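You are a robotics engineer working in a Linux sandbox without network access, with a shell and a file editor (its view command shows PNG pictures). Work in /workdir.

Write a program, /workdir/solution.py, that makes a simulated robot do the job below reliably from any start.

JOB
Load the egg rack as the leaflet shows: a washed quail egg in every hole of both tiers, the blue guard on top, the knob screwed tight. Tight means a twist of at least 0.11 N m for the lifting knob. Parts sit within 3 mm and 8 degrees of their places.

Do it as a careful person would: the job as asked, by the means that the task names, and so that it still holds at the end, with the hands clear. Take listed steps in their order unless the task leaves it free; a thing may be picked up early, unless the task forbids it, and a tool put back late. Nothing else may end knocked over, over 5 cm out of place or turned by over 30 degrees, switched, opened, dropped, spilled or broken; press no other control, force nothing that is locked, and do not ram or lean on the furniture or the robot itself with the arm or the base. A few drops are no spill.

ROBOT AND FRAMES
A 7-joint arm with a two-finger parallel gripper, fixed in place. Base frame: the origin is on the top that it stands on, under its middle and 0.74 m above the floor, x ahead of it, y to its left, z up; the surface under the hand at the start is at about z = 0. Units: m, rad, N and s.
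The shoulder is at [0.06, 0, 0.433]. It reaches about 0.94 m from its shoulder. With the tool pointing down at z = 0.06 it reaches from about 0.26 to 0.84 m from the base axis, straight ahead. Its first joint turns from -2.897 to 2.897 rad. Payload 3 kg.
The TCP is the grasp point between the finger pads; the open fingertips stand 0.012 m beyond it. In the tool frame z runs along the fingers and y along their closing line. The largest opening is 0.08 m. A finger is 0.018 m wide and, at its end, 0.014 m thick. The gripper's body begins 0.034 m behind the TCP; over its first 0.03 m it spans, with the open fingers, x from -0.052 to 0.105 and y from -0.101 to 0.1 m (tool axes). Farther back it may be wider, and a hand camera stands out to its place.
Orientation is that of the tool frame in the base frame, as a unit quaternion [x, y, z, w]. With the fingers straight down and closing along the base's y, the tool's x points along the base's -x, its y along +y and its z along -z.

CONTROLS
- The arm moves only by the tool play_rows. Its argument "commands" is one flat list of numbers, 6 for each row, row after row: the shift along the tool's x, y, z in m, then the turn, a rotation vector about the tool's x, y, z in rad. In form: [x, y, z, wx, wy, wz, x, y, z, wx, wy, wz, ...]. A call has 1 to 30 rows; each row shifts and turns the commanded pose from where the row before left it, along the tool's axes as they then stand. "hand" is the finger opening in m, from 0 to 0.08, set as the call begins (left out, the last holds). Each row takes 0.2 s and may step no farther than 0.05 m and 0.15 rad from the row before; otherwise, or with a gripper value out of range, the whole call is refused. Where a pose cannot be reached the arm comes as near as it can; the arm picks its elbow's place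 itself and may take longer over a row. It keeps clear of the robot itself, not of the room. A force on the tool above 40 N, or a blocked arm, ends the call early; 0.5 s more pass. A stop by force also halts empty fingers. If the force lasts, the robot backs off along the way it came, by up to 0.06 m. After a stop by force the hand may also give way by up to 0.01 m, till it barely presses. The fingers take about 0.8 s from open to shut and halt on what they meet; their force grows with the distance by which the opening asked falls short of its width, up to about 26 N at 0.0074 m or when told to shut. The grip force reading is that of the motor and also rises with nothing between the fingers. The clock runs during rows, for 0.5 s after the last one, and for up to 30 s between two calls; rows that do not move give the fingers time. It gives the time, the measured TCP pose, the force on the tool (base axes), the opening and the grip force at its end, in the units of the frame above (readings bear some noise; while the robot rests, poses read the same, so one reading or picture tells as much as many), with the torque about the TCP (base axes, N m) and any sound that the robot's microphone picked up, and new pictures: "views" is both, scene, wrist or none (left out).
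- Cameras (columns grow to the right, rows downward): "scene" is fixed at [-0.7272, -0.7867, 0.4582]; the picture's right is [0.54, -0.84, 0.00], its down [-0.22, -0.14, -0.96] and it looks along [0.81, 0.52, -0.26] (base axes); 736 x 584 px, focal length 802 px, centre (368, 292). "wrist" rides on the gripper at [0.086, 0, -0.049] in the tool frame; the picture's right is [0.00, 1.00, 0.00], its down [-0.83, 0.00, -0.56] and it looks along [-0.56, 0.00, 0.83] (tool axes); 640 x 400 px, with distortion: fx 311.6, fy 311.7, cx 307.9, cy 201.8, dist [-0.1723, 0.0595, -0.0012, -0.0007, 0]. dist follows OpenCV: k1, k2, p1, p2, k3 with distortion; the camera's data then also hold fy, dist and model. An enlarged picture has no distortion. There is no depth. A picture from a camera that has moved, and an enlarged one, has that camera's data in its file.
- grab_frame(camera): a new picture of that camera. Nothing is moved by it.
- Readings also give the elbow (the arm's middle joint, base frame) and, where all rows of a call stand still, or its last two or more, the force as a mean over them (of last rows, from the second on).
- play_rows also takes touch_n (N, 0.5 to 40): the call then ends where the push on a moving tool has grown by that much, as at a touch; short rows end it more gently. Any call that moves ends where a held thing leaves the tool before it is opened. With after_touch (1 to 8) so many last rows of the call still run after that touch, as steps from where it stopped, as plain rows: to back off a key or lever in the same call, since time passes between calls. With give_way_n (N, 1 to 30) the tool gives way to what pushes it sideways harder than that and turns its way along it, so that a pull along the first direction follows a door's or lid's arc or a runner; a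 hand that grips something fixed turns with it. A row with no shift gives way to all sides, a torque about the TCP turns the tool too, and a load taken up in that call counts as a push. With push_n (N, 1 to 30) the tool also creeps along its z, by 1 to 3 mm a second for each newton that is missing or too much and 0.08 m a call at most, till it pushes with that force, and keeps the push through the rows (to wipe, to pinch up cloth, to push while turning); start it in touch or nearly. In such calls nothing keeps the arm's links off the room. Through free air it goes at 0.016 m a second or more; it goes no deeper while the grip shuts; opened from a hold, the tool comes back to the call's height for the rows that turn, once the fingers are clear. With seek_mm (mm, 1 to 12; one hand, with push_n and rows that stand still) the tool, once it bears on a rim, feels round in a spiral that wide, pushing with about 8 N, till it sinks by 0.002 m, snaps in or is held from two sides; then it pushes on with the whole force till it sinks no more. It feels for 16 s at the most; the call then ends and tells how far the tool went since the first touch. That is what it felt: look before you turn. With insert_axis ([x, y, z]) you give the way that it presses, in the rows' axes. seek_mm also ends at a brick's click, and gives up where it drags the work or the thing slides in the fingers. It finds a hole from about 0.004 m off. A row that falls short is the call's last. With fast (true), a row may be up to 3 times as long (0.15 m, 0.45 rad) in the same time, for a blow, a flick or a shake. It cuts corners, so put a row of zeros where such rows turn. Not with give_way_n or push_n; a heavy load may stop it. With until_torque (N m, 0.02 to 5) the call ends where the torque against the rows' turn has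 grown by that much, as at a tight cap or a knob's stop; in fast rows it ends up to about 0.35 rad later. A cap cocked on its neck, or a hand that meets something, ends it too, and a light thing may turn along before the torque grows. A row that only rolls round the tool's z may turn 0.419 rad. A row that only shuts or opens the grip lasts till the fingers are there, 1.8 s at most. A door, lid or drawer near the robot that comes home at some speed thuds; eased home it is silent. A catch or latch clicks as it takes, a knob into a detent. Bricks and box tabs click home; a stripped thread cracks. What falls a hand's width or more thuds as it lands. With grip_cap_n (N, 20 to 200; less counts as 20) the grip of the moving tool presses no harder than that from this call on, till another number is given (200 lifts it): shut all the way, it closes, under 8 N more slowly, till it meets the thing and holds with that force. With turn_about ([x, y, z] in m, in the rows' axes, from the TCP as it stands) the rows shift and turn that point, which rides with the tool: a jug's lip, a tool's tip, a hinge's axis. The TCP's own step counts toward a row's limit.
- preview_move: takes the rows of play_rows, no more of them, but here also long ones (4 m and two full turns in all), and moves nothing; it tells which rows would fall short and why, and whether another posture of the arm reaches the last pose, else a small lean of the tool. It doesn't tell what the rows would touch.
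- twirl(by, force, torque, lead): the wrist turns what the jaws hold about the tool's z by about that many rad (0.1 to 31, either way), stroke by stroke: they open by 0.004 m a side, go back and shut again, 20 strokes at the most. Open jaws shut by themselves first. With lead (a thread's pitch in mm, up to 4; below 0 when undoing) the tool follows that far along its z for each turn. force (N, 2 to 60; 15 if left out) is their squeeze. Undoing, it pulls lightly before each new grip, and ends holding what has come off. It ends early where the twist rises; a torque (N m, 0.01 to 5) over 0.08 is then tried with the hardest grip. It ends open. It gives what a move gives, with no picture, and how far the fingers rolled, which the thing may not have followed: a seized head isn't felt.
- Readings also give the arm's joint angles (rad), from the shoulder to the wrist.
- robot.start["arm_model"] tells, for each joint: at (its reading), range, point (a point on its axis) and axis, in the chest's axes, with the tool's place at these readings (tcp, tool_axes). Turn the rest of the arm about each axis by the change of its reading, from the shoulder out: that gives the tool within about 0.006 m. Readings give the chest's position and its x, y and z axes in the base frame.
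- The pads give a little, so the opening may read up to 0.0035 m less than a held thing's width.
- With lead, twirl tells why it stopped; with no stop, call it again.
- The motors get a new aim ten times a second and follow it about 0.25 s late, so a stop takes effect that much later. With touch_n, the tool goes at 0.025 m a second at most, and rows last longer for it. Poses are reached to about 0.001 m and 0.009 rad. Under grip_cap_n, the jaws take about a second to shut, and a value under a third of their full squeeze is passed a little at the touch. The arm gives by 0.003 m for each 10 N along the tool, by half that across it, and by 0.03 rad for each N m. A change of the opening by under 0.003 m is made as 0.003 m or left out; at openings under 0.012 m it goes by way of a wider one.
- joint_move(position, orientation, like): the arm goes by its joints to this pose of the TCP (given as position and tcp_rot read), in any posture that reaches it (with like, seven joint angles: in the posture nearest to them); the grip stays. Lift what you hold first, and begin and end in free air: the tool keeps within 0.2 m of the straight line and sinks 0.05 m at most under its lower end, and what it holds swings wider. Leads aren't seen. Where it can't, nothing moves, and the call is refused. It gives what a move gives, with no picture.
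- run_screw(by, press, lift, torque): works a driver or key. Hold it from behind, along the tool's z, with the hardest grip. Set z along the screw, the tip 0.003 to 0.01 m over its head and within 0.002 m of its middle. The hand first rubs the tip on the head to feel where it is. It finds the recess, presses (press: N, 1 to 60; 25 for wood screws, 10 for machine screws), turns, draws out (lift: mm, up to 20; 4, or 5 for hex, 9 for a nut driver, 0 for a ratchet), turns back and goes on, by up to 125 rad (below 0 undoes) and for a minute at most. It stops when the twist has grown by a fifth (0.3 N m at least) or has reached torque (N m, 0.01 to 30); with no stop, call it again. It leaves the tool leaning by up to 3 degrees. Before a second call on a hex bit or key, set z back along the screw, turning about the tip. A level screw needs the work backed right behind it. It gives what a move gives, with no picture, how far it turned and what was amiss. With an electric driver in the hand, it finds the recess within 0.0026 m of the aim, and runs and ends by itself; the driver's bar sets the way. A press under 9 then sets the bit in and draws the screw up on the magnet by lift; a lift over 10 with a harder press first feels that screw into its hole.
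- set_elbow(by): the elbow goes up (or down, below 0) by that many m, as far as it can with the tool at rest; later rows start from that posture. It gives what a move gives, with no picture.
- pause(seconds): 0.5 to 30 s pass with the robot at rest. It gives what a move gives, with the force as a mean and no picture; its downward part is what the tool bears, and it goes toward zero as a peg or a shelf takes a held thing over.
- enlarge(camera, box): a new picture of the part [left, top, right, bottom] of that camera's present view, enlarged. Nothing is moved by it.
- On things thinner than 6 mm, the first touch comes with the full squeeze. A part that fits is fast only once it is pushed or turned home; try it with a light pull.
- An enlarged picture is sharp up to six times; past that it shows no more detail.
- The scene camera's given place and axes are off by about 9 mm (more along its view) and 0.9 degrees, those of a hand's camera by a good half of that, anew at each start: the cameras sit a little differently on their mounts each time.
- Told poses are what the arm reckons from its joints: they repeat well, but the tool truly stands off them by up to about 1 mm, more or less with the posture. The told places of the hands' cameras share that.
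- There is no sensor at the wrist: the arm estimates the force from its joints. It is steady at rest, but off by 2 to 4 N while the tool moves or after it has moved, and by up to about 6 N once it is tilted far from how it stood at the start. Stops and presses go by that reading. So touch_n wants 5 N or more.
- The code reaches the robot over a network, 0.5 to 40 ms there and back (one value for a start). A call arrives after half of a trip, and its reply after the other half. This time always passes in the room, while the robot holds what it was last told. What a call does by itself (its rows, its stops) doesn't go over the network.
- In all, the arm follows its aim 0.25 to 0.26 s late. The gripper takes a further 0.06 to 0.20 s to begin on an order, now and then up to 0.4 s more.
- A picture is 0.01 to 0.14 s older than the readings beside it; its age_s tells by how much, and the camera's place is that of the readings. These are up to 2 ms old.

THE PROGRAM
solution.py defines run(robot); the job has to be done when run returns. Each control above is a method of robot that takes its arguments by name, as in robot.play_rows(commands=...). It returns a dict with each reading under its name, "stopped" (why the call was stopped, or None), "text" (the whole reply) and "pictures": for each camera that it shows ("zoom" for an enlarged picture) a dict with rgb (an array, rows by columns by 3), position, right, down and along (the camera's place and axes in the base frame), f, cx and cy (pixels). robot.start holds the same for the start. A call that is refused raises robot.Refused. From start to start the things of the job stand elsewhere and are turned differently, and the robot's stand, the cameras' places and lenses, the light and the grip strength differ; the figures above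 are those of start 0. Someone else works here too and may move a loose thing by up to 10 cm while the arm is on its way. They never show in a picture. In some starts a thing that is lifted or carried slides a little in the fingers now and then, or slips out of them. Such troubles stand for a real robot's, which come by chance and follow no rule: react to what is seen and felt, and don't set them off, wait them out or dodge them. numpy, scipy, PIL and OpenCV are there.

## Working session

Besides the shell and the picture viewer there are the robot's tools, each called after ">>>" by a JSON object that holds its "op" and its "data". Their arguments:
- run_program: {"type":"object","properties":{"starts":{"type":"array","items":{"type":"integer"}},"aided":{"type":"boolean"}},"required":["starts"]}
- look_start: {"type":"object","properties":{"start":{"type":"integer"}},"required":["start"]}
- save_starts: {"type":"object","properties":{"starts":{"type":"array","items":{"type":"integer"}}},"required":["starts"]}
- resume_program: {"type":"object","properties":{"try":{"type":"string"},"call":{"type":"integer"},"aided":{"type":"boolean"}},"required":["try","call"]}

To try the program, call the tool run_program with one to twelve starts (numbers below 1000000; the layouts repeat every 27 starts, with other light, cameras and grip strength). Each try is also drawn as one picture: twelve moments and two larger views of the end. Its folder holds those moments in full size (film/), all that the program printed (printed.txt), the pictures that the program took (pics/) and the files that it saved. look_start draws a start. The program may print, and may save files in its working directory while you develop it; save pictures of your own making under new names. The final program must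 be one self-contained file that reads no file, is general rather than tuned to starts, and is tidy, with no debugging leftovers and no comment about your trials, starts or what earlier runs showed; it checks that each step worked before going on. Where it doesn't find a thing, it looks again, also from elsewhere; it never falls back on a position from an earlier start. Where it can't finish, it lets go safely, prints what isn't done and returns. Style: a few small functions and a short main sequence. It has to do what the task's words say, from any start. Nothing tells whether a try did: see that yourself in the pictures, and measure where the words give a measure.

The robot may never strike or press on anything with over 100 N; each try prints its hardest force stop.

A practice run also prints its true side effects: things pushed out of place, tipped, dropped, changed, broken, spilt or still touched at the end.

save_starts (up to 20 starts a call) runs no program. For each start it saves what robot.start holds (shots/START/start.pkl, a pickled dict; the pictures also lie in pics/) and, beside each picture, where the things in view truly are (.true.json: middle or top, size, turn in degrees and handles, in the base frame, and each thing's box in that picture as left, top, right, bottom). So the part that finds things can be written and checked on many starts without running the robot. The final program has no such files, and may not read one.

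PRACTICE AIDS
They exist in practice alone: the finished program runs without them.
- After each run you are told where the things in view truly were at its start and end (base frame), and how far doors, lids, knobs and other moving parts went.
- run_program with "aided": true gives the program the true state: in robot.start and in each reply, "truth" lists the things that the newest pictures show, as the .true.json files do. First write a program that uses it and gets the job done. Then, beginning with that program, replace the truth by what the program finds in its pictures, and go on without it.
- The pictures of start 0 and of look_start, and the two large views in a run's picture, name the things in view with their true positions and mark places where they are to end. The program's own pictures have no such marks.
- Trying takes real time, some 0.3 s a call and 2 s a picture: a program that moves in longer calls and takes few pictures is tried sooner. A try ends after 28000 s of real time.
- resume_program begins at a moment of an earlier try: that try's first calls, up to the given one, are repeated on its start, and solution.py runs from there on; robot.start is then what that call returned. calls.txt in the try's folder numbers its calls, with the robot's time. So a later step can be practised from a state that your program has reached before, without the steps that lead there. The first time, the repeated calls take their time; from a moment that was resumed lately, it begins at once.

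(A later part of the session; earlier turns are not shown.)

```bash
cd /workdir && cat src/c_vision.py src/d_arm.py
```

```text
# ---------------------------------------------------------------- seeing

class View:
    """A picture of the hand's camera, with the fingers masked out."""

    def __init__(self, picture, tool, opening, mount):
        self.rgb = picture["rgb"].astype(np.float32)
        self.focal = np.array([picture["f"], picture.get("fy", picture["f"])])
        self.centre = np.array([picture["cx"], picture["cy"]]) - 0.5
        self.lens = picture.get("dist", np.zeros(5))
        self.tool, self.camera = tool, tool @ mount
        self.free = np.zeros(self.rgb.shape[:2], np.uint8)
        self.free[3:-3, 3:-3] = 1
        for low, high in finger_boxes(opening) + [[-0.001], [0.001]]:
            self.hide(apply(tool, np.stack(np.meshgrid(*zip(low, high)), -1).reshape(-1, 3)))

    def pixels(self, points, camera=None):
        local = apply(inv(self.camera if camera is None else camera), points)
        x, y = np.moveaxis(np.clip(local[..., :2] / np.maximum(local[..., 2:], 1e-3), -3, 3), -1, 0)
        k1, k2, p1, p2, k3 = self.lens
        r = x * x + y * y
        gain = 1 + r * (k1 + r * (k2 + r * k3))
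        return self.centre + self.focal * np.stack([x * gain + 2 * p1 * x * y + p2 * (r + 2 * x * x),
                                                    y * gain + p1 * (r + 2 * y * y) + 2 * p2 * x * y], -1)

    def scale(self, point):
        """Pixels for each metre at this point."""
        return self.focal[0] / np.linalg.norm(point - self.camera[:3, 3])

    def hide(self, points):
        cv2.fillConvexPoly(self.free, cv2.convexHull(np.clip(self.pixels(points), -9e3, 9e3).astype(np.int32)), 0)

    def sample(self, image, pixels):
        return cv2.remap(image, pixels.astype(np.float32), None, cv2.INTER_LINEAR)

    def smoothed(self, sigma):
        return cv2.GaussianBlur(self.rgb, (0, 0), max(0.6, sigma))

    def from_above(self, grid, z):
        """The picture laid on a level grid of points at the height z, and where it is valid."""
        pixels = self.pixels(np.dstack([grid, np.full(grid.shape[:2], z)]))
        cell = np.linalg.norm(grid[0, 1] - grid[0, 0]) * self.scale(np.r_[grid.mean((0, 1)), z])
        valid = cv2.erode(self.sample(self.free, pixels), np.ones((5, 5)))
        return self.sample(self.smoothed(0.4 * cell), pixels), valid.astype(np.float32)

    def strokes(self, shape, pose):
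        """The visible part of a shape's outline: its points, their pixels and their normals."""
        strokes = shape.outline(apply(inv(pose), self.camera[:3, 3]))
        ends = self.pixels(apply(pose, strokes))
        along = ends[:, 1] - ends[:, 0]
        normals = along[:, ::-1] * [-1, 1] / (np.linalg.norm(along, axis=1)[:, None] + 1e-12)
        seen = self.sample(self.free, ends[:, :1])[:, 0] > 0
        return strokes[seen, 0], ends[seen, 0], normals[seen]

    def edges(self, shape, pose, window):
        """For each visible point of the outline, the clearest edge within `window` of it."""
        points, pixels, normals = self.strokes(shape, pose)
        if not len(points):
            return points, pixels, normals, np.zeros(0), 1.0
        reach = max(2.0, window * self.scale(apply(pose, points.mean(0))))
        steps = np.linspace(-reach, reach, 25)
        across = self.sample(self.smoothed(reach / 10), pixels[:, None] + normals[:, None] * steps[:, None])
        slope = np.linalg.norm(across[:, 2:] - across[:, :-2], axis=2)
        inner = slope[:, 1:-1]
        peaks = inner * (inner >= slope[:, :-2]) * (inner >= slope[:, 2:])
        best = np.argmax(peaks * np.exp(-0.7 * (steps[2:-2] / reach) ** 2), 1)
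        before, peak, after = (slope[np.arange(len(best)), best + k] for k in range(3))
        offset = steps[best + 2] + np.clip((before - after) / (before - 2 * peak + after - 1e-6), -1, 1) * reach / 24
        weight = peaks.max(1) / (peaks.max(1) + 1.5)
        return points, pixels + normals * offset[:, None], normals, weight, reach


# The ways in which a thing may differ from a guess: rows of shifts and turns.
LEVEL = np.diag([0.02, 0.02, 0, 0, 0, 0.3])[[0, 1, 5]]
ANY_WAY = np.diag([0.02, 0.02, 0.02, 0.05, 0.05, 0.3])
FINE = (0.002, 0.0015, 0.001, 0.0007, 0.0005)
FAIR_MATCH = 0.45


def matches(shape, poses, view, blur=0.0003):
    """For each pose, how well the outline runs along the edges in the view: about 0.2 by chance, 1 at best."""
    image = view.smoothed(blur * view.scale(poses[0][:3, 3]))
    slopes = cv2.Sobel(image, -1, 1, 0), cv2.Sobel(image, -1, 0, 1)
    faint = 4 * np.median(np.sum(slopes[0] ** 2 + slopes[1] ** 2, 2)) + 1e-6
    scores = np.zeros(len(poses))
    for k, pose in enumerate(poses):
        _, pixels, normals = view.strokes(shape, pose)
        if len(pixels):
            x, y = (view.sample(slope, pixels[:, None])[:, 0] for slope in slopes)
            across = np.sum((x * normals[:, :1] + y * normals[:, 1:]) ** 2, 1)
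            scores[k] = np.sum(across / (np.sum(x * x + y * y, 1) + faint)) / (len(pixels) + 10)
    return scores


def scan(shape, poses, views, blur):
    """Of the poses, the one that matches the views best."""
    return poses[np.argmax(sum(matches(shape, poses, view, blur) for view in views))]


def fit(shape, pose, views, ways=LEVEL, windows=FINE):
    """Lay the outline on the edges in the views. Gives the pose, and its match in the worst of them."""
    ways = ways * [1, 1, 1, 1, 1, shape.period > 0 or tilt_of(pose) > 1]
    guess, step = pose, np.zeros(len(ways))
    for window in windows:
        edges = [(view, *view.edges(shape, pose, window)) for view in views]

        def misses(step):
            moved = nudged(guess, step @ ways)
            return np.concatenate([np.sum((view.pixels(apply(moved, points)) - pixels) * normals, 1) * weight / reach
                                   for view, points, pixels, normals, weight, reach in edges] + [0.1 * step])

        step = least_squares(misses, step, loss="cauchy", f_scale=0.2, max_nfev=8).x
        pose = nudged(guess, step @ ways)
    return pose, min(matches(shape, [pose], view)[0] for view in views)


def best_of(fits):
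    return max(fits, key=lambda result: result[1])


def speckles(view, pose, turns=np.eye(3)[None]):
    """For each turn of an egg about its middle: how dark the points of its shell look, and how well each is seen."""
    heights = np.linspace(-1, 1, 1500)
    directions = polar(np.sqrt(1 - heights ** 2), np.arange(1500) * 2.4, heights)
    middle, turns = apply(pose, EGG_MIDDLE), (turns @ pose[:3, :3]).transpose(0, 2, 1)
    fine, coarse = (view.smoothed(blur * view.scale(middle))[..., 0] + 8 for blur in (0.0004, 0.0025))
    pixels = view.pixels(on_shell(directions) @ turns + middle)
    facing = directions @ turns @ unit(view.camera[:3, 3] - middle)
    return (np.clip(view.sample(np.log(fine / coarse), pixels), -0.4, 0.1),
            np.clip((facing - 0.6) * 4, 0, 1) * view.sample(view.free, pixels))


def follow_speckles(skin, view, pose):
    """An egg's pose, turned about its middle till its speckles agree with those seen before; None if they don't."""
    for step, count in ((4, 7), (2, 3), (1, 3), (0.5, 3), (0.5, 3)):
        ticks = np.arange(-count, count + 1) * step * DEG
        turns = np.array(list(product(ticks, ticks, ticks[count - 1:count + 2] / 2)))
        seen, weight = speckles(view, pose, Rotation.from_rotvec(turns).as_matrix())
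        weight = weight * skin[1] + 1e-9
        a, b = (x - np.sum(x * weight, 1, keepdims=True) / weight.sum(1, keepdims=True) for x in (seen, skin[0]))
        scores = np.sum(a * b * weight, 1) / np.sqrt(np.sum(a * a * weight, 1) * np.sum(b * b * weight, 1) + 1e-9)
        scores *= np.minimum(1, weight.sum(1) / 100)
        middle = apply(pose, EGG_MIDDLE)
        pose = frame(middle, turns[scores.argmax()]) @ frame(-middle) @ pose
        pose = fit(EGG, pose, [view], windows=FINE[1 if step > 2 else 2:])[0]
    log('  speckles', scores.max(), pose) #DBG
    return pose if scores.max() > 0.5 else None


def round_about(pose, span, axes=np.eye(3)[:2]):
    """The pose shifted all over a small square."""
    ticks = np.linspace(-span, span, 13)
    return [shifted(pose, a * axes[0] + b * axes[1]) for a in ticks for b in ticks]


def any_way_up(shape, spot, view):
    """Of the poses in which a part may have come to rest near a spot, the one that fits best; and its match."""
    fits = []
    for tilt in shape.tilts:
        turns = [frame(turn=yaw * UP) @ frame(turn=(0, tilt * DEG, 0)) for yaw in YAWS[::2 if tilt % 180 else 36]]
        poses = [pose for turn in turns for pose in round_about(shape.resting(spot, turn), 0.011)]
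        fits.append(fit(shape, scan(shape, poses, [view], 0.0007), [view], windows=(0.003, 0.003) + FINE))
    log('  ways up', *[f[1] for f in fits]) #DBG
    return best_of(fits)


def outline_scores(shape, view, grid, yaws):
    """How well the shape's level edges match the picture, for each yaw and point of the grid."""
    cell = np.linalg.norm(grid[0, 1] - grid[0, 0])
    outline = shape.outline(None)
    half = int(np.linalg.norm(outline[..., :2], axis=2).max() / cell) + 3
    levels = outline[:, 0, 2].round(4)
    scores = np.zeros((len(yaws), *grid.shape[:2]), np.float32)
    for level in np.unique(levels):
        image, valid = view.from_above(grid, shape.rest + level)
        slope = cv2.Sobel(image, -1, 1, 0) + 1j * cv2.Sobel(image, -1, 0, 1)
        field = np.sum(slope ** 2, 2) / (np.sum(abs(slope) ** 2, 2) + 1500) * valid
        field = cv2.GaussianBlur(np.dstack([field.real, field.imag]).astype(np.float32), (0, 0), 0.7)
        field = cv2.copyMakeBorder(field, half, half, half, half, cv2.BORDER_CONSTANT)
        for score, yaw in zip(scores, yaws):
            ends = outline[levels == level, :, :2] @ [1, 1j] * np.exp(1j * yaw) / cell + half * (1 + 1j)
            normal = -np.exp(2j * np.angle(ends[:, 1] - ends[:, 0]))
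            pattern = np.zeros((2 * half + 1, 2 * half + 1, 2), np.float32)
            np.add.at(pattern, (np.rint(ends[:, 0].imag).astype(int), np.rint(ends[:, 0].real).astype(int)),
                      np.c_[normal.real, normal.imag])
            score += cv2.matchTemplate(field, pattern, cv2.TM_CCORR) / len(outline)
    return scores


def blot_scores(shape, view, grid):
    """How much the colour at each point of the grid stands out from that on nearly all sides of it."""
    weights, radius, height, _ = shape.blot
    radius /= np.linalg.norm(grid[0, 1] - grid[0, 0])
    image, valid = view.from_above(grid, shape.rest + height)
    tint = (np.log(image + 12) @ weights).astype(np.float32)
    middle = cv2.GaussianBlur(tint, (0, 0), 0.45 * radius)
    around = np.where(valid, cv2.GaussianBlur(tint, (0, 0), 0.2 * radius), 9)
    sides = [np.roll(around, np.rint(shift[:2]).astype(int), (0, 1))
             for shift in polar(1.75 * radius, np.arange(12) * 30 * DEG)]
    return ((middle - np.sort(sides, 0)[-2]) * valid)[None]


def search(shape, views, middle, span, cell, count=1, yaws=None, taken=()):
    """The best places for a shape within `span` of `middle`, apart from the discs (xy, radius) taken."""
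    size = 2.2 * shape.blot[1] if shape.blot else np.linalg.norm(shape.outline(None)[..., :2], axis=2).max()
    ticks = np.arange(-span - size, span + size, cell)
    grid = np.dstack(np.meshgrid(ticks, ticks)) + middle[:2]
    if yaws is None:
        yaws = np.arange(0, shape.period or 1e-6, 5 * DEG)
    scores = np.max([blot_scores(shape, view, grid) if shape.blot else outline_scores(shape, view, grid, yaws)
                     for view in views], 0)
    best, found = scores.max(0) * (abs(grid - middle[:2]).max(2) <= span), []
    for _ in range(count):
        for xy, radius in taken:
            best[np.linalg.norm(grid - xy, axis=2) < radius] = 0
        at = np.unravel_index(best.argmax(), best.shape)
        if best[at] < (shape.blot[3] if shape.blot else 0.15):
            break
        found.append(upright(grid[at], shape.rest, yaws[scores[(slice(None), *at)].argmax()]))
        log('  search', shape.name, float(best[at]), found[-1]) #DBG
        taken = [(grid[at], 0.025 if shape.blot else 0.1)]
    return found


def sight_pads(view, error):
    """The points of the pads' outline and their pixels, in a view whose camera is off by about this error."""
    view = copy(view)
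    view.free, view.camera = np.ones_like(view.free), view.camera @ error
    guess = scan(PADS, round_about(view.tool, 0.003, view.camera[:3, :2].T), [view], 0.0005)
    pose, match = fit(PADS, guess, [view], ANY_WAY * [1, 1, 1, 0.1, 0.1, 0.03], FINE[1:])
    points = view.strokes(PADS, pose)[0][:None if match > 0.7 else 0]
    return apply(view.tool, points), view.pixels(apply(pose, points))


def mount_error_from(disc, views, wide_views):
    """The offset of the camera on its mount that makes the views of one disc agree, and shows the pads aright."""
    sightings, pads = [], []
    for view in views:
        for pose in search(disc.shape, [view], disc.pose[:3, 3], 0.03, 0.001):
            pose, match = fit(disc.shape, pose, [view], ANY_WAY, (0.004, 0.004, 0.003) + FINE)
            points = view.strokes(disc.shape, pose)[0]
            log('  calib view', match) #DBG
            if match > FAIR_MATCH:
                turn = wrapped(yaw_of(disc.pose) - yaw_of(pose), SIXTH) + yaw_of(pose) - yaw_of(disc.pose)
                sightings.append((view, apply(frame(turn=-turn * UP), points), view.pixels(apply(pose, points))))
    if len(sightings) < 4:
        raise Trouble("too few good views to check the camera by")

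    def misses(x):
        pose = nudged(disc.pose, np.r_[x[6:8], 0, 0, 0, x[8]])
        seen = [(view, apply(pose, points), pixels, 1) for view, points, pixels in sightings] + pads
        return np.concatenate([(view.pixels(points, view.camera @ frame(x[:3], x[3:6])) - pixels).ravel()
                               * weight / view.scale(points[0]) for view, points, pixels, weight in seen]) * 1000

    first = least_squares(misses, np.zeros(9), x_scale=0.001)
    if np.sqrt(np.mean(first.fun ** 2)) > 0.7:
        raise Trouble("the views of the " + disc.shape.name + " do not agree")
    for view in wide_views:
        points, pixels = sight_pads(view, frame(first.x[:3], first.x[3:6]))
        pads += [(view, points, pixels, 4)] if len(points) else []
    x = least_squares(misses, first.x, x_scale=0.001).x
    log('calib rms', np.sqrt(np.mean(first.fun ** 2)), len(sightings), len(pads), np.sqrt(np.mean(misses(x) ** 2)), x[:3] * 1000, x[3:6] / DEG, 'change', (x - first.x)[:3] * 1000, (x - first.x)[3:6] / DEG) #DBG
    return frame(x[:3], x[3:6])


# ---------------------------------------------------------------- the arm

SHOULDER = np.array([0.06, 0.0])
STAND = np.array([(-0.21, -0.135), (0.147, 0.205)])          # corners of the plate that carries the arm
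PAD = np.array([0.0, 0.0, 0.003])                            # the middle of the pads, in the tool frame
HAND_BOXES = np.array([((-0.021, -0.103, -0.060), (0.021, 0.103, -0.034)),      # body
                       ((-0.030, -0.103, -0.107), (0.030, 0.103, -0.060)),
                       ((-0.053, -0.018, -0.085), (-0.020, 0.018, -0.046)),     # box on its back
                       ((0.078, -0.014, -0.084), (0.113, 0.014, -0.049)),       # camera
                       ((0.020, -0.006, -0.100), (0.050, 0.006, -0.080)),       # its bracket
                       ((0.050, -0.006, -0.092), (0.080, 0.006, -0.068)),
                       ((-0.045, -0.045, -0.107), (0.045, 0.045, -0.098)),      # flange
                       ((-0.060, -0.103, -0.150), (0.050, 0.103, -0.107)),
                       ((-0.048, -0.048, -0.260), (0.048, 0.048, -0.150))])
STAND_BULK = np.vstack([balls(polygon(np.array([(-0.2, -0.125, 0.085), (0.137, -0.125, 0.085),
                                                (0.137, 0.195, 0.085), (-0.2, 0.195, 0.085)]), 24)[:, 0], 0.02),
                        column(0.04, 0.12, 0.9, (-0.16, 0.167))])
TRUNK_BULK = np.vstack([column(0.072, 0.13, 0.3, SHOULDER), column(0.095, 0.36, 0.44, SHOULDER)])
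POSTURES = [(0, 0), (1, 0), (-1, 0), (0.4, 1.9), (-0.4, -1.9)]      # first guesses for the 3rd and 5th joint
TRAVEL_HEIGHT, SAFE_HEIGHT = 0.195, 0.33
CHANCE = np.random.default_rng(0)


def attitude(yaw, lean):
    """The tool's turn. Its camera looks toward `yaw`, and the hand's top leans that way by `lean`."""
    return frame(turn=yaw * UP) @ frame(turn=(0, lean + np.pi, 0))


def box_gaps(tools, boxes, bulk):
    """For each tool pose, the least gap between the hand's boxes and the balls."""
    local = np.einsum("nbi,nij->nbj", bulk[:, :3] - tools[:, None, :3, 3], tools[:, :3, :3]).astype(np.float32)
    gaps = [np.linalg.norm(local - np.clip(local, low, high), axis=2) for low, high in boxes.astype(np.float32)]
    return np.min(np.min(gaps, 0) - bulk[:, 3], 1, initial=1.0)


def ball_gaps(centres, radii, bulk):
    """For each set of balls, (n, m, 3), the least gap to the other balls."""
    gaps = cdist(centres.reshape(-1, 3), bulk[:, :3]) - bulk[:, 3]
    return np.min(gaps.min(1, initial=1.0).reshape(len(centres), -1) - radii, 1)


def joint_rates(tools, pivots, axes):
    """How each joint shifts and turns the tool."""
    return np.dstack([np.cross(axes, tools[:, None, :3, 3] - pivots), 0.3 * axes])


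class Arm:
    """The robot's moves, and the model of its joints."""

    def __init__(self, robot):
        self.robot = robot
        self.note(robot.start)
        model, chest = robot.start["arm_model"], np.array(robot.start["chest position"])
        self.home, self.home_pose = np.array(model["at"]), self.pose
        self.low, self.high = np.array(model["range"]).T
        self.pivots = model["point"] + chest
        self.axes = model["axis"] / np.linalg.norm(model["axis"], axis=1)[:, None]

    def note(self, reply):
        self.pose = frame(reply["position"], Rotation.from_quat(reply["tcp_rot"]).as_rotvec())
        self.joints, self.opening = np.array(reply["joint angles"]), reply["grip_width"]
        self.force = np.array(reply["wrist_force"]) #DBG
        return reply

    def forward(self, joints):
        """For rows of joint angles: the tool's poses, and each joint's pivot and axis."""
        links, pivots, axes = np.tile(np.eye(4), (len(joints), 1, 1)), [], []
        for angles, pivot, axis in zip((joints - self.home).T[..., None, None], self.pivots, self.axes):
            pivots.append(links[:, :3, :3] @ pivot + links[:, :3, 3])
            axes.append(links[:, :3, :3] @ axis)
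            cross = np.cross(np.eye(3), axis)
            links[:, :3, :3] = links[:, :3, :3] @ (np.eye(3) + np.sin(angles) * cross
                                                   + (1 - np.cos(angles)) * (cross @ cross))
            links[:, :3, 3] = pivots[-1] - links[:, :3, :3] @ pivot
        return links @ self.home_pose, np.stack(pivots, 1), np.stack(axes, 1)

    def inverse(self, goals, joints, rounds, ease=1.0):
        """Joint angles for the goals, from the given ones on and away from their stops; and which arrive."""
        for left in range(rounds, 0, -1):
            tools, pivots, axes = self.forward(joints)
            turn = Rotation.from_matrix(goals[:, :3, :3] @ tools[:, :3, :3].transpose(0, 2, 1))
            error = np.c_[goals[:, :3, 3] - tools[:, :3, 3], 0.3 * turn.as_rotvec()][..., None]
            rates = joint_rates(tools, pivots, axes)
            push = (0.6 * (np.exp((self.low - joints) / 0.12) - np.exp((joints - self.high) / 0.12))
                    - joints * [0, 0, 0.08, 0, 0, 0, 0])[..., None] * ease * (left > 4)
            back = rates.transpose(0, 2, 1)
            step = (push + rates @ np.linalg.solve(back @ rates + 1e-4 * np.eye(6), error - back @ push))[..., 0]
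            joints = np.clip(joints + step / np.maximum(1, abs(step).max(1) / 0.4)[:, None], self.low, self.high)
        return joints, np.linalg.norm(error[..., 0], axis=1) < 0.0005

    def links(self, joints):
        """Balls along the wrist and the forearm: their centres for each posture, and their radii."""
        _, pivots, axes = self.forward(joints)
        elbow, wrist, side = pivots[:, 3], pivots[:, 5], axes[:, 5]
        up = -axes[:, 4]
        centres = [pivots[:, 6] - 0.1 * axes[:, 6], wrist, wrist + 0.075 * side, wrist + 0.1 * up + 0.07 * side,
                   wrist + 0.2 * up + 0.03 * side, wrist + 0.32 * up, elbow]
        return np.stack(centres, 1), np.array([0.06, 0.06, 0.055, 0.045, 0.06, 0.07, 0.1])

    def shoulder_gaps(self, joints):
        """How much nearer the wrist and the hand may come to the shoulder's housing."""
        tools, pivots, axes = self.forward(joints)
        housing = pivots[:, 1, None] + axes[:, 1, None] * [[-0.065], [0], [0.065]]
        centres, radii = self.links(joints)
        wrist = np.linalg.norm(centres[:, :3, None] - housing[:, None], axis=3).min(2) - radii[:3] - 0.1
        local = np.einsum("nbi,nij->nbj", housing - tools[:, None, :3, 3], tools[:, :3, :3])[:, :, None]
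        hand = np.linalg.norm(local - np.clip(local, HAND_BOXES[:, 0], HAND_BOXES[:, 1]), axis=3) - 0.075
        return np.minimum(wrist.min(1), hand.min((1, 2)))

    def rows(self, goals, step=0.03):
        rows, pose = [], self.pose
        for goal in goals:
            change = inv(pose) @ goal
            turn = Rotation.from_matrix(change[:3, :3]).as_rotvec()
            count = int(max(np.linalg.norm(change[:3, 3]) / step, np.linalg.norm(turn) / 0.12)) + 1
            rows += [np.r_[Rotation.from_rotvec(-turn * k / count).apply(change[:3, 3]), turn] / count
                     for k in range(count)]
            pose = goal
        return np.array(rows)

    def reaches(self, goals):
        commands = self.rows(goals, 0.03)[:30].ravel().tolist()
        return "would fall short" not in self.robot.preview_move(commands=commands)["text"]

    def move(self, *goals, step=0.03, **options):
        """Go through the goals on straight lines. Tells why the move was stopped, if it was."""
        rows = self.rows(goals, step)
        for first in range(0, len(rows), 30):
            reply = self.note(self.robot.play_rows(commands=rows[first:first + 30].ravel().tolist(), **options))
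            if reply["stopped"]:
                return reply["stopped"]

    def grip(self, opening, **options):
        self.note(self.robot.play_rows(commands=[0.0] * 6, hand=opening, **options))

    def rest(self):
        self.note(self.robot.pause(seconds=0.5))

    def rise(self):
        return self.move(shifted(self.pose, max(0.0, SAFE_HEIGHT - self.pose[2, 3]) * UP), step=0.015)

    def swing(self, joints, halvings=3):
        """Go to a posture on a straight line of the joints. Tells why the move was stopped, if it was."""
        if abs(joints - self.joints)[:6].max() < 1.3 or not halvings:
            goal = self.forward(joints[None])[0][0]
            try:
                return self.note(self.robot.joint_move(
                    position=goal[:3, 3].tolist(), orientation=Rotation.from_matrix(goal[:3, :3]).as_quat().tolist(),
                    like=joints.tolist()))["stopped"]
            except self.robot.Refused:
                if not halvings:
                    return self.move(goal)
        return self.swing((self.joints + joints) / 2, halvings - 1) or self.swing(joints, halvings - 1)


class Planner:
    """Rates ways of the tool by how clear they keep of the things, the room and the joints' stops."""

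    def __init__(self, arm, things, opening, load, whim):
        self.arm, self.load, self.whim = arm, load, whim
        self.boxes = np.vstack([HAND_BOXES, finger_boxes(opening)])
        self.small = np.vstack([np.zeros((0, 4))] + [t.bulk() for t in things if t.shape not in (LEAFLET, WALL)])
        self.room = np.vstack([STAND_BULK] + [t.bulk() for t in things if t.shape in (LEAFLET, WALL)])

    def hand_risk(self, tools):
        """1 is a touch."""
        corners = np.vstack([np.stack(np.meshgrid(*box.T), -1).reshape(-1, 3) for box in HAND_BOXES])
        lowest = (tools[:, 2, :3] @ corners.T).min(1) + tools[:, 2, 3]
        middle = tools[:, :3, 3].mean(0)
        span = np.linalg.norm(tools[:, :3, 3] - middle, axis=1).max()
        small, room = (bulk[np.linalg.norm(bulk[:, :3] - middle, axis=1) - bulk[:, 3] < span + reach]
                       for bulk, reach in ((self.small, 0.19), (np.vstack([self.room, TRUNK_BULK]), 0.3)))
        return np.max([np.exp(-(box_gaps(tools, self.boxes, small) - 0.0005) / 0.003),
                       np.exp(-(box_gaps(tools, self.boxes, room) - 0.003) / 0.012),
                       np.exp(-(lowest - 0.018) / 0.003)], 0)

    def arm_risk(self, joints):
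        centres, radii = self.arm.links(joints)
        gaps = [ball_gaps(centres, radii, np.vstack([self.room, self.small[::3]])) - 0.005,
                ball_gaps(centres[:, :3], radii[:3], TRUNK_BULK), self.arm.shoulder_gaps(joints),
                np.min(centres[..., 2] - radii, 1) - 0.03]
        stops = np.minimum(joints - self.arm.low, self.arm.high - joints).min(1)
        return np.maximum(np.exp(-np.min(gaps, 0) / 0.015), np.exp(-(stops - 0.03) / 0.08))

    def working_risk(self, joints):
        """As arm_risk, and the arm has to be able to move the tool every way."""
        agility = np.linalg.svd(joint_rates(*self.arm.forward(joints)), compute_uv=False)[:, -1]
        return np.maximum(self.arm_risk(joints), np.exp(-(agility - 0.02) / 0.025))

    def rate(self, ways):
        """The cost of each way, (n, k, 4, 4), infinite if it can't be gone; and the posture to begin it in."""
        ways = np.array(ways)
        costs, postures = np.full(len(ways), np.inf), np.zeros((len(ways), 7))
        risks = self.hand_risk(ways.reshape(-1, 4, 4)).reshape(len(ways), -1).max(1)
        clear = np.repeat(np.flatnonzero(risks < 1), len(POSTURES))
        if not len(clear):
            return costs, postures
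        first = ways[clear, 0]
        azimuth = np.arctan2(*(first[:, :2, 3] - SHOULDER).T[::-1])
        elbow, wrist = np.resize(POSTURES, (len(clear), 2)).T
        roll = wrapped(azimuth - np.arctan2(-first[:, 0, 1], first[:, 1, 1]) - 0.8 * wrist + 0.8) - 0.8
        joints = np.stack(np.broadcast_arrays(azimuth - elbow, 0.4, elbow, 2.3, wrist, 0.7 - 0.3 * abs(wrist), roll), 1)
        begin, arrived = self.arm.inverse(first, np.clip(joints, self.arm.low, self.arm.high), 30)
        joints, risk = begin, self.working_risk(begin)
        for goals in ways[clear].transpose(1, 0, 2, 3)[1:]:
            joints, there = self.arm.inverse(goals, joints, 8, 0.3)
            arrived, risk = arrived & there, np.maximum(risk, self.working_risk(joints))
        total = (2 * risks[clear] + risk + 0.06 * abs(begin[:, [2, 4]]).sum(1)
                 + 0.05 * abs(begin - self.arm.joints).max(1) + self.whim * CHANCE.random(len(ways))[clear])
        for k in np.flatnonzero(arrived & (risk < 1)):
            if total[k] < costs[clear[k]]:
                costs[clear[k]], postures[clear[k]] = total[k], begin[k]
        return costs, postures

    def clear(self, first, last):
        """Whether the risk on a straight line of the joints is small, or no more than at its start."""
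        joints = np.linspace(first, last, 4 + int(abs(last - first).max() * 14))
        tools = self.arm.forward(joints)[0]
        gaps = box_gaps(tools, self.boxes, self.small)
        if self.load is not None:
            centres = np.einsum("nij,bj->nbi", tools[:, :3, :3], self.load[:, :3]) + tools[:, None, :3, 3]
            gaps = np.min([gaps, centres[..., 2].min(1) - 0.03,
                           ball_gaps(centres, self.load[:, 3], np.vstack([self.small, self.room, TRUNK_BULK]))], 0)
        risks = np.array([self.hand_risk(tools), self.arm_risk(joints), np.exp(-(gaps - 0.012) / 0.02)])
        return np.all(risks <= np.maximum(0.7, 1.05 * risks[:, :1]))

    def way_up(self, joints):
        """From this posture to the height for travel, if the way is clear."""
        tool = self.arm.forward(joints[None])[0]
        rise = TRAVEL_HEIGHT - tool[0, 2, 3]
        (above,), (arrived,) = self.arm.inverse(shifted(tool, rise * UP), joints[None], 10, 0.3)
        return [joints, above] if rise > 0.015 and arrived and self.clear(joints, above) else [joints]

    def route(self, goal):
        """Postures that lead to the goal: ways branch out from both ends toward high postures till two meet."""
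        trees = [[self.way_up(end)] for end in (self.arm.joints, goal)]
        for turn in range(400):
            way = trees[turn % 2][-1]
            if turn:
                target = self.arm.joints + CHANCE.random(7) * (goal - self.arm.joints)
                target = target * [1, 0, 0.3, 0, 1, 0, 1] + [0, 0, 0, 2.3, 0, 0.8, 0] + CHANCE.normal(0, 0.25, 7)
                way = min(trees[turn % 2], key=lambda known: np.linalg.norm(known[-1] - target))
                way = way + [way[-1] + (target - way[-1]) * CHANCE.uniform(0.15, 1)]
                if not self.clear(*way[-2:]):
                    continue
                trees[turn % 2].append(way)
            other = min(trees[1 - turn % 2], key=lambda known: np.linalg.norm(known[-1] - way[-1]))
            if all(self.clear(end, (way[-1] + other[-1]) / 2) for end in (way[-1], other[-1])):
                log('  route', turn, len(way + other)) if turn > 20 else 0 #DBG
                return (other + way[::-1] if turn % 2 else way + other[::-1])[1:]
        return []
```

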